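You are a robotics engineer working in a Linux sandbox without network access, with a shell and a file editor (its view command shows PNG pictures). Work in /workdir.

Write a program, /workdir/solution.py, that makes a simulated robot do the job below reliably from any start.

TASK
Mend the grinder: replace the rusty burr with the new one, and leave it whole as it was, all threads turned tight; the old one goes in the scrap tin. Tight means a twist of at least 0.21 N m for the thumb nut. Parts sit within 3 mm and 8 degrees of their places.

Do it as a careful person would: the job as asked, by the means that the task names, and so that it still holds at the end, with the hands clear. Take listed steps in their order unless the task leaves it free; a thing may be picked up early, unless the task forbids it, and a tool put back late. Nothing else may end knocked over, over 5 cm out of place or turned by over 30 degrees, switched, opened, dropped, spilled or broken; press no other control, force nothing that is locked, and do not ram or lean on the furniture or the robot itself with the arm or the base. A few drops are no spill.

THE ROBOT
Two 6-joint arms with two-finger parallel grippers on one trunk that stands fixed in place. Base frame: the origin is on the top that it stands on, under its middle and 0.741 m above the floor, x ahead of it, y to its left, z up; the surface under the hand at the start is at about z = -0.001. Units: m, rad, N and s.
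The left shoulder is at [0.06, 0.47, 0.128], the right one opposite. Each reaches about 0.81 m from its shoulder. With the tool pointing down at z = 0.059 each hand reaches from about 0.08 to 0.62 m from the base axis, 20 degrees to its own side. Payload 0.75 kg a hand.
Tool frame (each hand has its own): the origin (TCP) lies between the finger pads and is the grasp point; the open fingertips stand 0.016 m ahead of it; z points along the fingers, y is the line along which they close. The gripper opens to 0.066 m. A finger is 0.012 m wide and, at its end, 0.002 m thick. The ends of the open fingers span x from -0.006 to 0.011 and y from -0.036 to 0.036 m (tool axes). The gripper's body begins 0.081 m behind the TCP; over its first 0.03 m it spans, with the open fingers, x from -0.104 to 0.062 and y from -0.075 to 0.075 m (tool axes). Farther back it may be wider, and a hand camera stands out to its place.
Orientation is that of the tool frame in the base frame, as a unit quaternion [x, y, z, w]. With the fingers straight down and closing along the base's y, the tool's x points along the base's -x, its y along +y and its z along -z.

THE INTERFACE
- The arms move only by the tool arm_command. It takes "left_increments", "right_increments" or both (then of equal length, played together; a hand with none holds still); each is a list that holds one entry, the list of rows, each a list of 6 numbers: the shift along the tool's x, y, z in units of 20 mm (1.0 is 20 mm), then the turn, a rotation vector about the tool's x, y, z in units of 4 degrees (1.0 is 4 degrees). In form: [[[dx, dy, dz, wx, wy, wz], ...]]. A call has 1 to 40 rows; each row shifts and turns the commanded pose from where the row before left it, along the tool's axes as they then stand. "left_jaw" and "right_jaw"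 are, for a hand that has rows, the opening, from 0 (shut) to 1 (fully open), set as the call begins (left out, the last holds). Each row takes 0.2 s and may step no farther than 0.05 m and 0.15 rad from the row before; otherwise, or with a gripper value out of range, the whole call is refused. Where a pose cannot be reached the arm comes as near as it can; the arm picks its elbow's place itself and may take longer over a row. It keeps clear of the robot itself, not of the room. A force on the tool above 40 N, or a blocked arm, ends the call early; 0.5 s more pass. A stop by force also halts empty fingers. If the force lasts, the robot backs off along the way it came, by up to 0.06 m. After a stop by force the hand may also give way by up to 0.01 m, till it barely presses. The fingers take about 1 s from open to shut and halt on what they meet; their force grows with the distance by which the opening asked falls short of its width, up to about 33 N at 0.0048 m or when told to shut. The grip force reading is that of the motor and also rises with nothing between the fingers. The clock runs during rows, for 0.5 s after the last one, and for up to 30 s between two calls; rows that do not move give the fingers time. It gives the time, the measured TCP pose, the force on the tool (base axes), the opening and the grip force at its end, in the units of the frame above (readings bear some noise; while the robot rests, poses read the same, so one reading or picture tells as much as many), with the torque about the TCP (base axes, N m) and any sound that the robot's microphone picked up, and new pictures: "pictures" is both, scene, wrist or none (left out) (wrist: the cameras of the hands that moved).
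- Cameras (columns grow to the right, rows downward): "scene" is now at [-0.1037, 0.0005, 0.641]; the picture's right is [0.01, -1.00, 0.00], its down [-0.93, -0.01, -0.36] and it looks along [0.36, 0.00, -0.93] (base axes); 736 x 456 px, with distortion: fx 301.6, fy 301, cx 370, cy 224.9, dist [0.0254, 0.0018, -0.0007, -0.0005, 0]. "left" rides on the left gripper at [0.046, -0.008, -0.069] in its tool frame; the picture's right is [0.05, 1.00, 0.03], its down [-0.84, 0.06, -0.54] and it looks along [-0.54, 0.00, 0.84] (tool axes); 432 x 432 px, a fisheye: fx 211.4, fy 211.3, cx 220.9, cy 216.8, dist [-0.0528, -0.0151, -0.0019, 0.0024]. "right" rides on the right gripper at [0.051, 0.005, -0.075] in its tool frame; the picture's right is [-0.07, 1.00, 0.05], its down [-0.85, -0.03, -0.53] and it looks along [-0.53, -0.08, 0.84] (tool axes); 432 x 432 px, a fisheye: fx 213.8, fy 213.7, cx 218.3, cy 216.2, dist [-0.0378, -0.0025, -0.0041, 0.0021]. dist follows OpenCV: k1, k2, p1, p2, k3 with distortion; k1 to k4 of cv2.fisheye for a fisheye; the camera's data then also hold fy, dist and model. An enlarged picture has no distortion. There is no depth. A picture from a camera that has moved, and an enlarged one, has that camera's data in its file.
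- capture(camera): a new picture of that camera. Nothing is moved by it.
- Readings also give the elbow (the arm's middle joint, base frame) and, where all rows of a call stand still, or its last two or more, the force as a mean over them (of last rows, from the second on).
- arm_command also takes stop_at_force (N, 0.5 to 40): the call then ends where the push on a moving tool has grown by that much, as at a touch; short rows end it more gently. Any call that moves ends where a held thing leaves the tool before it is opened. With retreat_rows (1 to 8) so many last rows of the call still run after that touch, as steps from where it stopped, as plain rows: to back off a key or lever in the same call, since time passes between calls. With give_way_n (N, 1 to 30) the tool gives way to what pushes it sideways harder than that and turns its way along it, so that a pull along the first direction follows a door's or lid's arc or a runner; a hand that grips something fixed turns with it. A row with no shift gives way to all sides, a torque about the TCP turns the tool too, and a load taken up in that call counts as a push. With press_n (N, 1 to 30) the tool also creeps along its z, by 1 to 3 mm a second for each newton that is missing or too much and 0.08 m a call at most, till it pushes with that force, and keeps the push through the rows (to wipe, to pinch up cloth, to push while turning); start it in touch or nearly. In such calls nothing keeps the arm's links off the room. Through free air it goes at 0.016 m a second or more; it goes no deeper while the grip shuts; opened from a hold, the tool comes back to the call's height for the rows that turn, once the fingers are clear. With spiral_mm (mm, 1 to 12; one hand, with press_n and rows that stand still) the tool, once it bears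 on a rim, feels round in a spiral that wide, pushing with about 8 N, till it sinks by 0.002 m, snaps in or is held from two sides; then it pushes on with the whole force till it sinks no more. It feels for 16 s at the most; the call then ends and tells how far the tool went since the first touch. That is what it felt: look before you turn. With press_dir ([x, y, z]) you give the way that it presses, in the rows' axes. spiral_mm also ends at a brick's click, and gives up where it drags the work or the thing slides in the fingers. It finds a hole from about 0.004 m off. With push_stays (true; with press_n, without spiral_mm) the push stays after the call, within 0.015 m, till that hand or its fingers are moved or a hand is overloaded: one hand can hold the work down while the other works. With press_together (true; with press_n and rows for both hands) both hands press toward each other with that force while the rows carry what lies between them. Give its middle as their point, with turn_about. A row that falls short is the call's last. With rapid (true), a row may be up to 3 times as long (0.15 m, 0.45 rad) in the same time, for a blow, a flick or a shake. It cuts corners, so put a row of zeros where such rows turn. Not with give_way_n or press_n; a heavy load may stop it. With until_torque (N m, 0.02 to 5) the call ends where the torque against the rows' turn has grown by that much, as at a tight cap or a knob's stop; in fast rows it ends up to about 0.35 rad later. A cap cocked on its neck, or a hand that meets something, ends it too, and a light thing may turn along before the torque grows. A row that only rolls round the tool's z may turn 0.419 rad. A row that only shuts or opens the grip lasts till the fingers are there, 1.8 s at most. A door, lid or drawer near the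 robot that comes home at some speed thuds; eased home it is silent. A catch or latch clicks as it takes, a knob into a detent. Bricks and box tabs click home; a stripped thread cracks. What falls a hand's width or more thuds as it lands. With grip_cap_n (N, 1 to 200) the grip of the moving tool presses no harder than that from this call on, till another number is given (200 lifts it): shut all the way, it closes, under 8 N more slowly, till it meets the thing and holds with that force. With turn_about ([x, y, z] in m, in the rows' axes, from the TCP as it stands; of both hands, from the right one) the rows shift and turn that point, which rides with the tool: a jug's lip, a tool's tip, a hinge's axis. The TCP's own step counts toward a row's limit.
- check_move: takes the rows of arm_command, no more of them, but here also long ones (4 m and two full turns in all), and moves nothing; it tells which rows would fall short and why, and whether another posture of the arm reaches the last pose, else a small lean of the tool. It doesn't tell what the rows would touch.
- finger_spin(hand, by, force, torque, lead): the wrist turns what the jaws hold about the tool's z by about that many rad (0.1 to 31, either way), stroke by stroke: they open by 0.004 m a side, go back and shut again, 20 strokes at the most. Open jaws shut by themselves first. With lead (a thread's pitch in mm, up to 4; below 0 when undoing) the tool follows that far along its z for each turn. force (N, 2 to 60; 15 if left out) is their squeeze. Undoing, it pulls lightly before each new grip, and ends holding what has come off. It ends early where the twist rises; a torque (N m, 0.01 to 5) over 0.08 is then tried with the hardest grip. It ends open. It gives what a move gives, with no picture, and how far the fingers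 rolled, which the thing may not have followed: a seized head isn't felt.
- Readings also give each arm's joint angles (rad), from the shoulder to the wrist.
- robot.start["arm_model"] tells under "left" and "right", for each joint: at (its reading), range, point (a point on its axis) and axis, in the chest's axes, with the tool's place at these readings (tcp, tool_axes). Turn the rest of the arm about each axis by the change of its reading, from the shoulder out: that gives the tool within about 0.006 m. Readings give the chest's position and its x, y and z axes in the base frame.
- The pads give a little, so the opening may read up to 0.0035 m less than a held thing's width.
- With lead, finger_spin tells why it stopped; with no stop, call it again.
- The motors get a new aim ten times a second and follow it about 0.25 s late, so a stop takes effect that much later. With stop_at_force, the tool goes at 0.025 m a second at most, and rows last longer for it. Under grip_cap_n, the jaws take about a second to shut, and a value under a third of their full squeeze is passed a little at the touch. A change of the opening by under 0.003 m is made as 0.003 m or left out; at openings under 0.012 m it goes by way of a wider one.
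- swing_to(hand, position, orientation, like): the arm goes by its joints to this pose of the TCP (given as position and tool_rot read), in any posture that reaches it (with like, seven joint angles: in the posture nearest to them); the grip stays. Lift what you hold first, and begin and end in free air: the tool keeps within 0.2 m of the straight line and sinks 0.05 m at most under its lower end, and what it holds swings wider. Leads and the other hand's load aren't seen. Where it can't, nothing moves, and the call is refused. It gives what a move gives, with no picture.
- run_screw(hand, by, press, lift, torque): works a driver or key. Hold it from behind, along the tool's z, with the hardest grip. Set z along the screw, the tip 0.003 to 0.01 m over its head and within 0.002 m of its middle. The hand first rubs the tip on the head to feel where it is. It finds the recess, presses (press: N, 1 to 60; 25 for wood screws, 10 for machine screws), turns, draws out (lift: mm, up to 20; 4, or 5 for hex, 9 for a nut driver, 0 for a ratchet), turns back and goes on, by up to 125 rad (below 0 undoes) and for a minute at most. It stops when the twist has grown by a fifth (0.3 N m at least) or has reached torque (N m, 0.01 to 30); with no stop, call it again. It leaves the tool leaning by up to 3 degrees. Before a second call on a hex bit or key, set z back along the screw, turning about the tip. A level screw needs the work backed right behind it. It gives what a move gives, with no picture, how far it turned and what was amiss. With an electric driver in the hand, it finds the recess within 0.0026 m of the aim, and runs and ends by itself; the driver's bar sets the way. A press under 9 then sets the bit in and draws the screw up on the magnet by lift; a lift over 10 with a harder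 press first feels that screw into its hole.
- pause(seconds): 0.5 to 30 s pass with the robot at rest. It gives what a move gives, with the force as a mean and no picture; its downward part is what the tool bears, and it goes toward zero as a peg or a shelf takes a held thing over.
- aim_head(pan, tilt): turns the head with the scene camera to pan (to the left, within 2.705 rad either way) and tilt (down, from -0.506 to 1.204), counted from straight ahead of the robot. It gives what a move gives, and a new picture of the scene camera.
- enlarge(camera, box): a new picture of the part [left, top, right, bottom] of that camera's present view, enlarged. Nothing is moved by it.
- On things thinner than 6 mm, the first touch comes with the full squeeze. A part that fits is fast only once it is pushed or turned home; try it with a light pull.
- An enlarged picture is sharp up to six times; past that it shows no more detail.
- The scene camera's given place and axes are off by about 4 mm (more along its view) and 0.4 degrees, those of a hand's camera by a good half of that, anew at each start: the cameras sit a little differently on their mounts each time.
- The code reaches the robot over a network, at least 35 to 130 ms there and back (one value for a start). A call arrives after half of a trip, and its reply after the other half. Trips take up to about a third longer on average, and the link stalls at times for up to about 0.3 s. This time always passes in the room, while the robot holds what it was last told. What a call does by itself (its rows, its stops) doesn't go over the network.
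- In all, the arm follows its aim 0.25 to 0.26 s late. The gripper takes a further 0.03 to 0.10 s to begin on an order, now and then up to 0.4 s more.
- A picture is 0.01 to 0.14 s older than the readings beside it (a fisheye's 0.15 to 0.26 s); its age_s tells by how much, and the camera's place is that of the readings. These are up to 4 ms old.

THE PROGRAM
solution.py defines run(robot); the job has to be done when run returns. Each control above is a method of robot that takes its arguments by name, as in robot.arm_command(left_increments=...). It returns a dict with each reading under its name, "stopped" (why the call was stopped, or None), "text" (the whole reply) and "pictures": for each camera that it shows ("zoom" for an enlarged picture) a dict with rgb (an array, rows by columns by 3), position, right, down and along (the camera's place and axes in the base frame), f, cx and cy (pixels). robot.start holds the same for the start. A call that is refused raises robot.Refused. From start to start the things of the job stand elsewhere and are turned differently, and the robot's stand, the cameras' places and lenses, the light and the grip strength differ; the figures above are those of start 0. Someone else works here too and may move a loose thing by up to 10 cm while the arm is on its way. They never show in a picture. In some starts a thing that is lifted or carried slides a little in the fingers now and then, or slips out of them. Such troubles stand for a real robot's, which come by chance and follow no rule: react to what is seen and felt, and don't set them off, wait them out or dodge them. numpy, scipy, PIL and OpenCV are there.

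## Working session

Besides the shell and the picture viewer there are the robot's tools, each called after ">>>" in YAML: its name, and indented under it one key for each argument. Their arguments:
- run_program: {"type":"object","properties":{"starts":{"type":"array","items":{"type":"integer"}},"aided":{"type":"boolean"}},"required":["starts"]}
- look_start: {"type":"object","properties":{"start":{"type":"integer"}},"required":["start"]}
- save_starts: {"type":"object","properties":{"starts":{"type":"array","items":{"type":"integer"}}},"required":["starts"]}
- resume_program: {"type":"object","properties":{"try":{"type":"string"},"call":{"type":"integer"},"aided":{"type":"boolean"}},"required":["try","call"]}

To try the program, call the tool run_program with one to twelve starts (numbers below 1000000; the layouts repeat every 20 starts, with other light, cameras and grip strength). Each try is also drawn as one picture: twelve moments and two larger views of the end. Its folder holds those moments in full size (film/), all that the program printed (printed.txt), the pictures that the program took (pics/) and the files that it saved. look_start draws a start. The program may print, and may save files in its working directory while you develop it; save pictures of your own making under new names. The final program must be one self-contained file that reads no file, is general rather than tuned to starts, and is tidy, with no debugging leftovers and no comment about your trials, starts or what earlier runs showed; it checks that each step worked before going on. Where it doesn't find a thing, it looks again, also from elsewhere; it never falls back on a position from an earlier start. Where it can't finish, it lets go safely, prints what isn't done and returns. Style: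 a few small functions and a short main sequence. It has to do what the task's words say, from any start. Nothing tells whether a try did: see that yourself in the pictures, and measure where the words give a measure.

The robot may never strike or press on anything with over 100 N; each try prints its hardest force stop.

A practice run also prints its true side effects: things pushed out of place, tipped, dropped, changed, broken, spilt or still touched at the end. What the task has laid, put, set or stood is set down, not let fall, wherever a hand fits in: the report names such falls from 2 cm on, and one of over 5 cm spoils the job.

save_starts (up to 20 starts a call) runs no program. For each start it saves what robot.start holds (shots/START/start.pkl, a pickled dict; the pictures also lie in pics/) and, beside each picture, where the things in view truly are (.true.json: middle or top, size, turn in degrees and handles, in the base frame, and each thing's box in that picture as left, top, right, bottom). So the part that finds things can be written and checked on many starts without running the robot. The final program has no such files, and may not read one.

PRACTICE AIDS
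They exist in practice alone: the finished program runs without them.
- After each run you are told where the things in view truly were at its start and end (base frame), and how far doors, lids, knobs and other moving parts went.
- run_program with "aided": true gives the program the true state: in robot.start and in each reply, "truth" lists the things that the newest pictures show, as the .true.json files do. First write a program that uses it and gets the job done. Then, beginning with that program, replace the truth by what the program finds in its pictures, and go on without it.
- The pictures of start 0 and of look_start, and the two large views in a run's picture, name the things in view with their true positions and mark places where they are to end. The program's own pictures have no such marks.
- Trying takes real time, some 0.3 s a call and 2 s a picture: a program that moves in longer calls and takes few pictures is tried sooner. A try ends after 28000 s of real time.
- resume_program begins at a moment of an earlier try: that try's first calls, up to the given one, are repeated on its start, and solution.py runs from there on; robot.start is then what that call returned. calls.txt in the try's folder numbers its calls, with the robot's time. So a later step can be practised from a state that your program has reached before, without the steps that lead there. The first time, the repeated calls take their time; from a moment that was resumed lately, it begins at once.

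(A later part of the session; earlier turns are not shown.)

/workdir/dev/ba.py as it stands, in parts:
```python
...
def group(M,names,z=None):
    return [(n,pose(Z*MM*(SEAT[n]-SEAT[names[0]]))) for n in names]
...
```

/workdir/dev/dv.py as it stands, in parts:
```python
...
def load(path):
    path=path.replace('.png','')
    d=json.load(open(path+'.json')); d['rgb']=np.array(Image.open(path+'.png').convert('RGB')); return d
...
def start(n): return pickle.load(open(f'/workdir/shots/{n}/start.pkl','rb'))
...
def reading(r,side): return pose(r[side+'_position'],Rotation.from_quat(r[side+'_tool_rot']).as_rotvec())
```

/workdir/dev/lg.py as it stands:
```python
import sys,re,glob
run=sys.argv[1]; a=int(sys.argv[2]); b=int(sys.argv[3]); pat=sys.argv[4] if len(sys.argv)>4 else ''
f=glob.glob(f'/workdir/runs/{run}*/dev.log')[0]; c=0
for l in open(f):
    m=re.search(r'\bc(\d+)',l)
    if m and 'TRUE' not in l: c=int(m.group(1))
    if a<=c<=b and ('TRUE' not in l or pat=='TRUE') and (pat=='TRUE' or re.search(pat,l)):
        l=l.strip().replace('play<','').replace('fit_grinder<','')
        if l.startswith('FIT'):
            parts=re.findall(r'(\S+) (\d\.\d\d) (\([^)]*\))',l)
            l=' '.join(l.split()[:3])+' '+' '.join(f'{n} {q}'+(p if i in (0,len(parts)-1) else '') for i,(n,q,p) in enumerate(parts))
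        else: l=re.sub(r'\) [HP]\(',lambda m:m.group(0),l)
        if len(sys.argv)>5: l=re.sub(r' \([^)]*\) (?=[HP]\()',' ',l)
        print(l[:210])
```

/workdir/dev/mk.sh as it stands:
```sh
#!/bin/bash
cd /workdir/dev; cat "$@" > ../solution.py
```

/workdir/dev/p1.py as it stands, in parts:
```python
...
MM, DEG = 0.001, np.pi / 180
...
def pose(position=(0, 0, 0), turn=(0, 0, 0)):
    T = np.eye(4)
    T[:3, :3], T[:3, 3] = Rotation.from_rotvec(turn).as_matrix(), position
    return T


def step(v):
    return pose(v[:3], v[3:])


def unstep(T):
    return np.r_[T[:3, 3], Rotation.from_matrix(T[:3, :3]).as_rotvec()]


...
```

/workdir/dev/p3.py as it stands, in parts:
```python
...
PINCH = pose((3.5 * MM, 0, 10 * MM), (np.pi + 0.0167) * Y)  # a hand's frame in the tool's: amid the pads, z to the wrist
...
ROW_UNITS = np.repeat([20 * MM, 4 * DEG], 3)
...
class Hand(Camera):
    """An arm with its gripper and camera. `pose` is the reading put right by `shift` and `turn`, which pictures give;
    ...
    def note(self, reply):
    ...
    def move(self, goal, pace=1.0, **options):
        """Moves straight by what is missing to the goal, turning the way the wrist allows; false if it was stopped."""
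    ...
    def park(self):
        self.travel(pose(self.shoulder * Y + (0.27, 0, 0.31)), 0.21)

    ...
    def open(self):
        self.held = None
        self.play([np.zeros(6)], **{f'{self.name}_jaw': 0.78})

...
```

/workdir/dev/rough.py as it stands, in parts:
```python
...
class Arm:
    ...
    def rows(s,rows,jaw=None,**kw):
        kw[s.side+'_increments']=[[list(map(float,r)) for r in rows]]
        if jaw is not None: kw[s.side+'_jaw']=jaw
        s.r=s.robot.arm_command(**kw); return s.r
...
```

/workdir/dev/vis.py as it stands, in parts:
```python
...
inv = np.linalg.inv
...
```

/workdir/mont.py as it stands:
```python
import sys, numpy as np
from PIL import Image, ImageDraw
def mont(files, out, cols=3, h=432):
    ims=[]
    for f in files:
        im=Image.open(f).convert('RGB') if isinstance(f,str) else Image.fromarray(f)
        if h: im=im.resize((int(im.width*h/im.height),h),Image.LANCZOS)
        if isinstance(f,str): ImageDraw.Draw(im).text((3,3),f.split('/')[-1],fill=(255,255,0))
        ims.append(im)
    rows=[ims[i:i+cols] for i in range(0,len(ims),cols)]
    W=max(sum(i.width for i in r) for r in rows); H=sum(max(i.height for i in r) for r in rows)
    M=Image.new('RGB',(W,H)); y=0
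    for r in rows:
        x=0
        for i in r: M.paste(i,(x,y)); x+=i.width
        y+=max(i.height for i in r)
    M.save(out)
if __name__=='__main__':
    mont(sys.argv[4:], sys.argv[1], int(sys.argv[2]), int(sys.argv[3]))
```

```bash
cd /workdir/dev; cat > e8.py <<'E'

def run(robot):
    np.set_printoptions(precision=1, suppress=True)
    L, h = Hand(robot, 'left'), Hand(robot, 'right')
    L.park()
    cmd = [h.reading @ inv(PINCH)]
    play = h.play
    def logged(rows, **o):
        for r in rows: cmd[0] = cmd[0] @ step(np.array(r) * ROW_UNITS)
        return play(rows, **o)
    h.play = logged
    def show(tag):
        d = ((h.reading @ inv(PINCH)) - cmd[0])[:3, 3] * 1e3
        print(f'{tag}:z{h.reading[2,3]*1e3:.0f}({d[0]:.0f},{d[1]:.0f},{d[2]:.0f})F{h.force[1]:.0f}', end=' ')
    def shift(v, n):
        r = np.r_[cmd[0][:3, :3].T @ (np.array(v) * MM / n), 0, 0, 0] / ROW_UNITS
        h.play([r] * n); print(); show(f'{v}/{n}')
    def zero(*ns):
        for n in ns: h.play([np.zeros(6)] * n); show(f'0x{n}')
    h.move(pose((0.28, -0.1, 0.26), 1.0 * Z)); show('go'); zero(1, 5, 20)
    for v, n in (((0,0,-20),2), ((0,0,20),2), ((0,0,-20),10), ((0,0,20),10), ((0,0,-4),1), ((0,0,-4),1), ((0,0,4),1), ((0,10,0),1), ((0,-10,0),1), ((0,3,0),1)):
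        shift(v, n); zero(1, 1, 5, 20)
    for a, n in ((2, 15), (-2, 30), (2, 30), (-3.75, 16), (3.75,16)):
        h.play([np.array([0,0,0,0,0,a])] * n); print(); show(f'roll{a}x{n}'); zero(1, 10)
    print(); print(robot.arm_command(right_increments=[[[0,0,0.5,0,0,0]]])['text'][:700])
E
./mk.sh p1.py p2.py p3.py e8.py
```

```text
(no output)
```

>>> run_program:
  starts: [8]
  aided: true

```text
start 8: the program ran to its end; ended at 150 s after 71 calls; force stops 0; side effects: none; picture: runs/019_start8/film.png
truly, at the start (base frame, m): new burr middle [0.368, -0.135, 0.021], turned 65.0 degrees; brass hopper middle [0.332, -0.012, 0.113], turned -84.0 degrees; grinder handle middle [0.336, -0.046, 0.169], turned -84.0 degrees; thumb nut middle [0.332, -0.012, 0.173], turned 174.0 degrees; rusty burr middle [0.332, -0.012, 0.096], turned -84.0 degrees; scrap tin top [0.179, 0.14, 0.003], turned -60.0 degrees; scrap tin middle [0.179, 0.14, 0.013], turned -60.0 degrees; leaflet middle [0.616, -0.14, 0.132], turned -73.0 degrees
truly, at the end (base frame, m): new burr middle [0.368, -0.135, 0.021], turned 65.0 degrees; brass hopper middle [0.332, -0.012, 0.113], turned -84.0 degrees; grinder handle middle [0.336, -0.046, 0.169], turned -84.0 degrees; thumb nut middle [0.332, -0.012, 0.173], turned 174.0 degrees; rusty burr middle [0.332, -0.012, 0.096], turned -84.0 degrees; scrap tin top [0.179, 0.14, 0.003], turned -60.0 degrees; scrap tin middle [0.179, 0.14, 0.013], turned -60.0 degrees; leaflet middle [0.616, -0.14, 0.132], turned -73.0 degrees
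go:z261(-0,-4,1)F-9 0x1:z261(-0,-4,1)F-8 0x5:z261(-0,-4,1)F-8 0x20:z261(-0,-3,1)F-9 
(0, 0, -20)/2:z237(2,-0,-3)F7 0x1:z237(2,-0,-3)F7 0x1:z237(2,-0,-3)F7 0x5:z237(2,-0,-3)F7 0x20:z237(2,-0,-3)F6 
(0, 0, 20)/2:z260(1,-2,0)F-9 0x1:z260(1,-2,0)F-8 0x1:z260(1,-2,0)F-7 0x5:z260(1,-2,0)F-8 0x20:z260(1,-2,0)F-6 
(0, 0, -20)/10:z238(2,1,-2)F6 0x1:z238(2,1,-2)F6 0x1:z238(2,1,-2)F7 0x5:z238(2,1,-2)F8 0x20:z238(2,1,-2)F8 
(0, 0, 20)/10:z260(1,-2,0)F-10 0x1:z261(1,-2,1)F-10 0x1:z261(1,-2,1)F-8 0x5:z261(1,-2,1)F-10 0x20:z261(1,-2,1)F-8 
(0, 0, -4)/1:z259(2,-0,3)F1 0x1:z258(2,-0,2)F2 0x1:z258(2,-0,2)F2 0x5:z258(2,-0,2)F2 0x20:z258(2,-0,2)F1 
(0, 0, -4)/1:z254(2,0,2)F2 0x1:z254(2,0,2)F2 0x1:z254(2,0,2)F3 0x5:z254(2,0,2)F2 0x20:z254(2,0,2)F4 
(0, 0, 4)/1:z255(1,-1,-1)F-9 0x1:z255(1,-1,-1)F-8 0x1:z255(1,-1,-1)F-8 0x5:z255(1,-1,-1)F-8 0x20:z255(1,-1,-1)F-8 
(0, 10, 0)/1:z256(1,-2,-0)F-10 0x1:z256(1,-2,-0)F-9 0x1:z256(1,-2,-0)F-10 0x5:z256(1,-2,-0)F-10 0x20:z256(1,-2,-0)F-9 
(0, -10, 0)/1:z248(1,3,-8)F12 0x1:z248(1,2,-8)F12 0x1:z248(1,2,-8)F12 0x5:z248(1,2,-8)F12 0x20:z248(1,2,-8)F11 
(0, 3, 0)/1:z248(1,-1,-8)F-2 0x1:z248(1,-1,-8)F-2 0x1:z248(1,-1,-8)F-2 0x5:z248(1,-1,-8)F-1 0x20:z248(1,-1,-8)F-2 
roll2x15:z251(1,-1,-5)F-1 0x1:z251(1,-1,-5)F-1 0x10:z251(1,-1,-5)F-2 
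roll-2x30:z254(1,-0,-2)F-3 0x1:z254(1,-0,-2)F-3 0x10:z254(1,-0,-2)F-2 
roll2x30:z254(1,1,-2)F1 0x1:z254(1,1,-2)F-3 0x10:z254(1,1,-2)F-3 
roll-3.75x16:z255(0,0,-1)F1 0x1:z255(0,0,-1)F-1 0x10:z255(0,0,-1)F1 
roll3.75x16:z253(1,1,-3)F3 0x1:z253(1,1,-3)F1 0x10:z253(1,1,-3)F2 
t: 149.9
left_position: [0.2748, 0.4715, 0.3169]
left_tool_rot: [-0.001, 1.0, -0.009, 0.003]
left_ft_force: [5.4, -0.2, 3.5]
left_ft_torque: [0.03, -0.03, 0.04]
left_grip_width: 0.0661
left_grip_force: 0.1
left_joint angles: [-0.023, -0.435, 0.0, 1.696, 0.017, 1.874, -0.016]
left_elbow: [-0.0118, 0.4678, 0.4251]
right_position: [0.2831, -0.0928, 0.2518]
right_tool_rot: [0.52, 0.854, 0.003, 0.003]
right_ft_force: [5.8, 9.9, 4.6]
right_ft_torque: [-0.11, 0.17, 0.03]
right_grip_width: 0.0661
right_grip_force: 0.1
right_joint angles: [1.038, 0.288, 0.0, 1.107, -0.005, 1.744, 2.131]
right_elbow: [0.1321, -0.3469, 0.399]
right joints allow a turn about the tool's z of: [0.873, -5.061]
chest positi
```

```bash
cd /workdir; python3 dev/lg.py 018_start6 58 82 '.' s | cut -c1-150;  python3 dev/lg.py 018_start11 90 106 'close|FIT|lift|TROU' | cut -c1-170
```

```text
c58 t124 r move<settle H(-0.8,0.1,179.4|h-10.1 t0.1,-0.1) F[13 18  6] M0.04 w51.9
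c59 t125 r close<grip_nut H(-0.9,0.0,178.5|h-10.1 t0.2,0.0) F[6 8 0] M0.00 w27.9
c60 t134 r move<turn_nut P(0.6,0.6,172.0|h125.7 t0.1,-0.4) F[10 15  8] M-0.04 w27.9
c61 t135 r open<unscrew H(-0.6,1.9,179.9|h-54.0 t0.2,0.3) F[ 8 13  5] M0.01 w51.9
c62 t140 r move<go H(0.3,1.2,180.5|h-8.7 t0.1,-0.2) F[6 8 0] M-0.02 w51.9
c63 t141 r rest<look<locate H(0.3,1.2,180.5|h-8.9 t0.1,-0.2) F[ 9 11  2] M0.00 w51.9
FIT26 c64 locate<confirm base 0.87(0.4,0.2,-0.2|h-0.1 t0.1,-0.0) burr 0.73 hopper 0.92 crank 0.90 nut 0.93(-0.1,-0.3,-0.4|h-0.5 t0.4,-0.3)
c65 t143 r close<grip_nut H(-0.6,0.2,180.8|h-8.8 t0.0,-0.0) F[12 18  6] M0.00 w27.9
c66 t152 r move<turn_nut P(-0.3,-0.9,179.3|h80.8 t1.2,-0.5) F[4 7 3] M0.05 w27.9
c67 t153 r open<unscrew H(-0.3,-0.4,189.5|h-53.3 t-0.3,0.6) F[ -8 -12  -6] M0.01 w51.9
c68 t158 r move<go H(1.4,0.1,190.5|h-8.6 t0.1,0.1) F[ -8 -12  -6] M0.02 w51.9
c69 t160 r rest<look<locate H(1.0,0.5,192.1|h-8.6 t0.1,0.3) F[ -9 -15  -7] M-0.01 w51.9
FIT27 c70 locate<confirm base 0.81(-1.0,0.2,-0.2|h-0.1 t-0.1,-0.1) burr 0.71 hopper 0.95 crank 0.71 nut 0.68(0.2,1.5,-3.7|h2.1 t-0.9,0.3)
c71 t161 r move<settle H(0.1,1.1,177.6|h-7.3 t0.0,0.1) F[11 15  5] M-0.06 w51.9
c72 t162 r move<settle H(0.8,-1.4,190.0|h-7.0 t-0.3,0.6) F[-6 -8 -6] M-0.03 w51.9
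c73 t163 r move<settle H(-1.3,-0.2,190.6|h-6.7 t-0.1,1.2) F[6 6 5] M-0.03 w51.9
c74 t163 r move<settle H(-0.6,1.0,179.3|h-6.8 t0.0,0.4) F[6 8 2] M0.00 w51.9
c75 t164 r move<settle H(1.4,-0.2,189.5|h-6.8 t0.0,0.4) F[-7 -9 -6] M0.00 w51.9
c76 t165 r move<settle H(-0.0,0.5,190.4|h-7.4 t0.2,0.9) F[1 1 2] M0.04 w51.9
c77 t166 r close<grip_nut H(-0.9,-0.3,190.5|h-7.4 t0.2,1.0) F[2 2 2] M0.04 w27.9
TROUBLE c78 the thumb nut slipped out of the fingers
c78 t169 r move<turn_nut H(-10.8,-18.3,194.2|h61.7 t0.6,1.9) F[ -9 -14  -7] M0.00 w0.0 stopped in row 9 (right hand): the held thing left the tool; th
c79 t171 r move<go H(-9.7,-18.9,218.2|h61.6 t0.9,2.0) F[-2 -2  1] M-0.01 w0.0
c80 t171 r move<go H(-9.5,-19.0,218.7|h61.6 t0.9,2.0) F[-2 -1 -1] M-0.06 w0.0
c81 t172 r move<go H(-9.4,-19.1,218.7|h61.6 t0.9,2.0) F[ 0 -1  0] M-0.02 w0.0
TROUBLE c81 the right arm does not get through
c82 t173 r move<go H(-8.8,-19.4,218.6|h61.6 t0.6,2.1) F[-2 -2 -1] M-0.03 w0.0
FIT29 c93 locate<confirm base 0.87(0.3,-1.9,0.3|h0.0 t-0.4,-0.1) burr 0.53 hopper 0.98 crank 0.65 nut 0.89(-0.4,-0.6,-0.1|h0.1 t-0.6,0.3)
c99 t197 r close<take_off (304.7,-7.7,160.8|h39.4 t-0.8,-9.2) H(-0.1,-0.1,178.0|h132.3 t-0.8,-9.2) F[1 3 1] M0.02 w27.8
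c100 t198 r move<lift (304.2,-8.7,166.3|h39.4 t-1.0,-8.7) P(1.1,-0.4,177.6|h42.4 t-0.9,-0.0) F[-1 -5 -6] M0.03 w27.8
c101 t199 r move<lift (305.4,-9.0,179.7|h39.3 t-1.1,-9.3) P(1.3,0.9,191.0|h42.3 t-0.3,-0.1) F[-2 -6 -6] M-0.01 w27.8
c102 t200 r move<lift (305.5,-9.0,189.7|h39.3 t-0.9,-9.5) P(1.2,0.9,201.0|h42.3 t0.0,0.0) F[-5 -8 -8] M0.03 w27.8
TROUBLE c102 the place for the thumb nut is out of reach
TROUBLE c106 the place for the thumb nut is out of reach
```

```bash
cd /workdir; python3 dev/lg.py 018_start11 94 99 '.' s | cut -c1-110; python3 - <<'E'
import re,glob,numpy as np
for d in sorted(glob.glob('runs/018_*')+glob.glob('runs/017_*')):
    prev=None; out={'close':[], 'open':[]}; n=[];k=0
    for l in open(d+'/dev.log'):
        m=re.match(r'c\d+ t\d+ r (\S+) \(([-\d.]+),([-\d.]+),([-\d.]+)',l)
        if not m: continue
        z=float(m.group(4))
        for w in out:
            if f'<{w}<' in m.group(1) and prev is not None: out[w].append(z-prev)
        if 'settle' in m.group(1): k+=1
        if 'close<grip' in m.group(1): n.append(k); k=0
        prev=z
    print(d[5:],*(f'{w} {min(v):.1f}..{max(v):.1f}' for w,v in out.items()),'settles',''.join(map(str,n)))
E
```

```text
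c94 t193 r move<lower H(-2.3,0.9,190.6|h132.4 t-0.2,-9.9) F[4 8 5] M0.00 w51.8
c95 t194 r move<lower H(-1.3,-0.6,189.2|h132.5 t-0.3,-9.4) F[1 2 1] M-0.02 w51.8
c96 t194 r move<lower H(0.2,-1.1,185.4|h132.5 t-0.5,-9.0) F[4 9 5] M-0.04 w51.8
c97 t195 r move<lower H(0.2,0.2,184.7|h132.6 t-0.7,-9.3) F[4 7 4] M-0.04 w51.8
c98 t196 r move<lower H(0.4,1.2,178.9|h132.3 t-0.9,-9.3) F[ 5 10  4] M-0.01 w51.8
c99 t197 r close<take_off H(-0.1,-0.1,178.0|h132.3 t-0.8,-9.2) F[1 3 1] M0.02 w27.8
017_start13 close -1.9..1.8 open -1.5..0.4 settles 4001112
017_start14 close -1.5..0.4 open -5.2..1.8 settles 233221171212012
017_start16 close -2.9..1.9 open -12.8..6.2 settles 32010201103101411001101100121012
017_start5 close -1.5..1.8 open -5.3..1.8 settles 211113250111162
018_start1 close -0.2..0.3 open -3.0..0.3 settles 3142112
018_start10 close -0.7..0.5 open -3.0..1.2 settles 211211
018_start11 close -0.9..3.2 open -0.4..1.2 settles 1162606
018_start13 close -1.4..1.2 open -1.5..0.3 settles 11012015
018_start17 close -0.4..2.1 open -1.3..0.7 settles 30011213
018_start18 close -1.0..1.7 open -2.3..1.3 settles 13223110
018_start19 close -0.3..2.3 open -0.8..0.2 settles 232323
018_start3 close -1.4..1.7 open -0.8..1.0 settles 2100111
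018_start4 close -1.8..1.9 open -1.4..0.5 settles 11621122
018_start6 close -0.9..2.5 open 0.1..1.3 settles 1162206
018_start8 close -0.7..3.2 open -1.0..1.5 settles 354454264342423
018_start9 close -2.3..2.3 open -0.1..0.1 settles 32122442
```

```bash
cd /workdir/dev; cat > e8.py <<'E'

import pickle
def run(robot):
    L, h = Hand(robot, 'left'), Hand(robot, 'right')
    L.park()
    cmd = [h.reading @ inv(PINCH)]; data = []
    def logged(rows, **o):
        for r in rows: cmd[0] = cmd[0] @ step(np.array(r) * ROW_UNITS)
        for i in range(0, len(rows), 40):
            r = robot.arm_command(right_increments=[np.array(rows[i:i+40]).tolist()], **o); h.note(r)
        data.append((cmd[0], h.reading @ inv(PINCH), np.array(r['right_joint angles'] if 'right_joint angles' in r else [v for k, v in r.items() if k.startswith('right') and 'angles' in k][0]), h.force, len(rows)))
        if r['stopped']: print(r['stopped'])
        return True
    h.play = logged
    def shift(v, n=1, **o):
        h.play([np.r_[cmd[0][:3, :3].T @ (np.array(v) * MM / n), 0, 0, 0] / ROW_UNITS] * n, **o)
    h.move(pose((0.06 + 0.51 * np.cos(1.25), -0.47 + 0.51 * np.sin(1.25), 0.2), 1.25 * Z))
    for s in (-1, 1, -1):
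        for _ in range(18): shift((0, 0, s))
    out = np.array([np.cos(1.25), np.sin(1.25), 0])
    for s in (-1, 1, -1):
        for _ in range(10): shift(s * out * 0.7)
    rng = np.random.default_rng(0)
    for _ in range(40): shift(rng.normal(size=3) * (2, 2, 4), rng.choice([1, 6]))
    shift((0, 0, 20), 5, stop_at_force=0.5)
    pickle.dump((data, robot.start['arm_model']), open('d.pkl', 'wb'))
E
./mk.sh p1.py p2.py p3.py e8.py
```

```text
(no output)
```

>>> run_program:
  starts: [6,8]
  aided: true

```text
start 6: the program ran to its end; ended at 132 s after 127 calls; force stops 0; side effects: none; picture: runs/020_start6/film.png
truly, at the start (base frame, m): new burr middle [0.298, -0.115, 0.02], turned -39.0 degrees; brass hopper middle [0.376, -0.045, 0.112], turned -95.0 degrees; grinder handle middle [0.373, -0.079, 0.167], turned -95.0 degrees; thumb nut middle [0.376, -0.045, 0.174], turned 126.0 degrees; rusty burr middle [0.376, -0.045, 0.095], turned -95.0 degrees; scrap tin top [0.35, 0.134, 0.002], turned -91.0 degrees; scrap tin middle [0.35, 0.134, 0.012], turned -91.0 degrees
truly, at the end (base frame, m): new burr middle [0.298, -0.115, 0.02], turned -39.0 degrees; brass hopper middle [0.376, -0.045, 0.112], turned -95.0 degrees; grinder handle middle [0.373, -0.079, 0.167], turned -95.0 degrees; thumb nut middle [0.376, -0.045, 0.174], turned 126.0 degrees; rusty burr middle [0.376, -0.045, 0.095], turned -95.0 degrees; scrap tin top [0.35, 0.134, 0.002], turned -91.0 degrees; scrap tin middle [0.35, 0.134, 0.012], turned -91.0 degrees
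stopped in row 2 (right hand): the force on the tool changed by as much as was asked; the commanded pose now lies on the row's line, as far along as the tool got

start 8: the program ran to its end; ended at 133 s after 127 calls; force stops 0; side effects: none; picture: runs/020_start8/film.png
truly, at the start (base frame, m): new burr middle [0.368, -0.135, 0.021], turned 65.0 degrees; brass hopper middle [0.332, -0.012, 0.113], turned -84.0 degrees; grinder handle middle [0.336, -0.046, 0.169], turned -84.0 degrees; thumb nut middle [0.332, -0.012, 0.173], turned 174.0 degrees; rusty burr middle [0.332, -0.012, 0.096], turned -84.0 degrees; scrap tin top [0.179, 0.14, 0.003], turned -60.0 degrees; scrap tin middle [0.179, 0.14, 0.013], turned -60.0 degrees; leaflet middle [0.616, -0.14, 0.132], turned -73.0 degrees
truly, at the end (base frame, m): new burr middle [0.368, -0.135, 0.021], turned 65.0 degrees; brass hopper middle [0.332, -0.012, 0.113], turned -84.0 degrees; grinder handle middle [0.336, -0.046, 0.169], turned -84.0 degrees; thumb nut middle [0.332, -0.012, 0.173], turned 174.0 degrees; rusty burr middle [0.332, -0.012, 0.096], turned -84.0 degrees; scrap tin top [0.179, 0.14, 0.003], turned -60.0 degrees; scrap tin middle [0.179, 0.14, 0.013], turned -60.0 degrees; leaflet middle [0.616, -0.14, 0.132], turned -73.0 degrees
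stopped in row 2 (right hand): the force on the tool changed by as much as was asked; the commanded pose now lies on the row's line, as far along as the tool got
```

```bash
cd /workdir/dev; cat > t7.py <<'E'
from dv import *
from scipy.optimize import least_squares
W=1500; im=np.full((1000,W,3),255,np.uint8)
for k,s in enumerate((6,8)):
    data,am=pickle.load(open(f'/workdir/runs/020_start{s}/d.pkl','rb')); m=am['right']
    J=m['joints']; 
    def fk(q):
        T=np.eye(4)
        for j,a in zip(J,q):
            p=np.array(j['point']); T=T@pose(p,np.array(j['axis'])*(a-j['at']))@pose(-p)
        E=np.eye(4); E[:3,3]=m['tcp']; E[:3,:3]=np.array(m['tool_axes']).T
        return pose((0,0,0.128))@T@E
    Q=[];C=[];F=[];ZZ=[]
    for cmd,rd,q,f,n in data[:-1]:
        D=inv(rd)@cmd; idx=[0,1,3,4,5,6]
        def res(d):
            qq=q.copy(); qq[idx]+=d; return unstep(inv(fk(q)@D)@fk(qq))
        Q.append(q[idx]); C.append(q[idx]+least_squares(res,np.zeros(6)).x); ZZ.append((cmd[2,3],rd[2,3]))
    Q=np.array(Q);C=np.array(C);ZZ=np.array(ZZ)
    for r,(a,b,sc,name) in enumerate([(ZZ[:,0],ZZ[:,1],3000,'z')]+[(C[:,j],Q[:,j],1200,f'j{j}') for j in (1,2)]+[(0*C[:,j],Q[:,j]-C[:,j],2500,f'err{j}') for j in (1,2)]):
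        y0=k*500+r*100+50
        for v,c in ((a,(0,0,0)),(b,(255,0,0))):
            pts=np.int32(np.c_[np.arange(len(v))*11+60,y0-(v-a.mean())*sc]); cv2.polylines(im,[pts],False,c,1,cv2.LINE_AA)
        cv2.putText(im,name,(2,y0),0,0.5,(0,0,0))
    print(s,np.round((Q-C).min(0)*1e3),np.round((Q-C).max(0)*1e3))
Image.fromarray(im).save('v1.png')
E
python3 t7.py
```

```text
Traceback (most recent call last):
  File "/workdir/dev/t7.py", line 6, in <module>
    J=m['joints'];
      ~^^^^^^^^^^
KeyError: 'joints'
```

View /workdir/dev/v1.png

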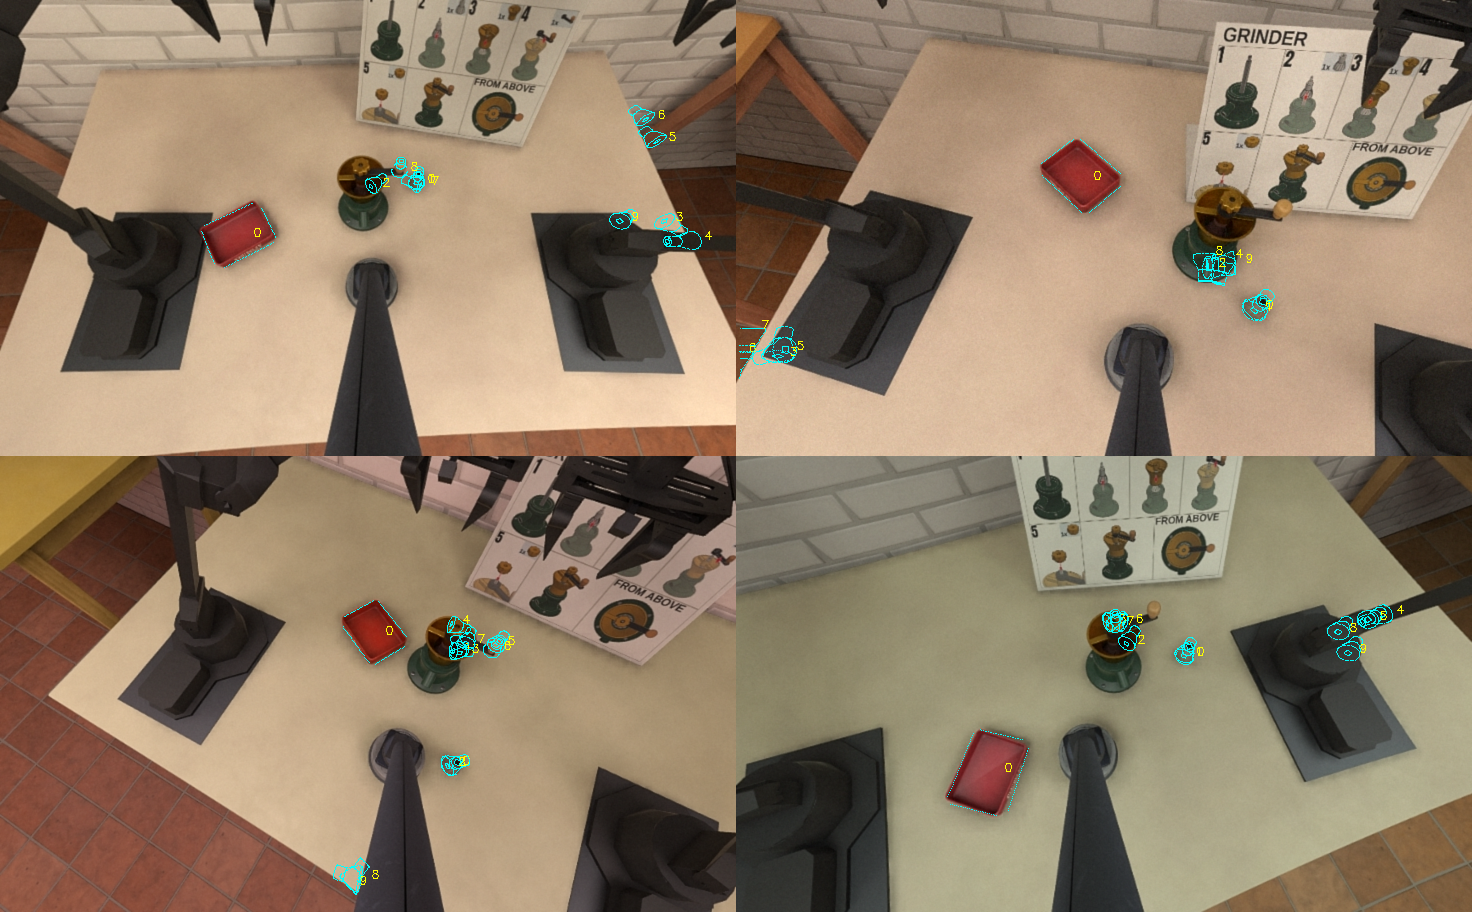

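```bash
cd /workdir/dev; python3 -c "
import pickle;m=pickle.load(open('/workdir/runs/020_start6/d.pkl','rb'))[1]['right'];print(str(m)[:900])"
```

```text
{'at': [0.87685, 0.1857, 0.0, 0.98332, -0.00122, 1.98618, 0.87354], 'range': [[-3.05433, 3.05433], [-1.81514, 1.22173], [0.0, 0.0], [0.03491, 3.10669], [-3.05433, 3.05433], [-1.8326, 2.19911], [-3.05433, 3.05433]], 'point': [[0.06, -0.47, -0.048], [0.06, -0.47, 0.0], [0.06, -0.47, 0.0], [0.1329, -0.3824, 0.2839], [0.2506, -0.2409, 0.3621], [0.3095, -0.1702, 0.4012], [0.3087, -0.1713, 0.2965]], 'axis': [[0.0, 0.0, 1.0], [-0.7687, 0.6396, 0.0], [0.0, 0.0, 0.0], [-0.7687, 0.6396, 0.0], [0.5887, 0.7075, 0.3911], [-0.7684, 0.64, -0.0011], [-0.0078, -0.0111, -0.9999]], 'slides': [False, False, False, False, False, False, False], 'tcp': [0.308, -0.1724, 0.2015], 'tool_axes': [[-1.0, -0.002, 0.007], [-0.002, 0.9999, -0.0111], [-0.007, -0.0111, -0.9999]]}
```

```bash
cd /workdir/dev; sed -i "s/J=m\['joints'\]; /J=[dict(point=p,axis=a,at=t) for p,a,t in zip(m['point'],m['axis'],m['at'])]/" t7.py; python3 t7.py
```

```text
6 [ -0.   1. -35.  -9.  -2.  -4.] [ 7. 36.  8. -6. 23.  4.]
8 [ -3.   2. -42.  -8.   5.  -2.] [ 6. 42. -3. -4. 26.  6.]
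```

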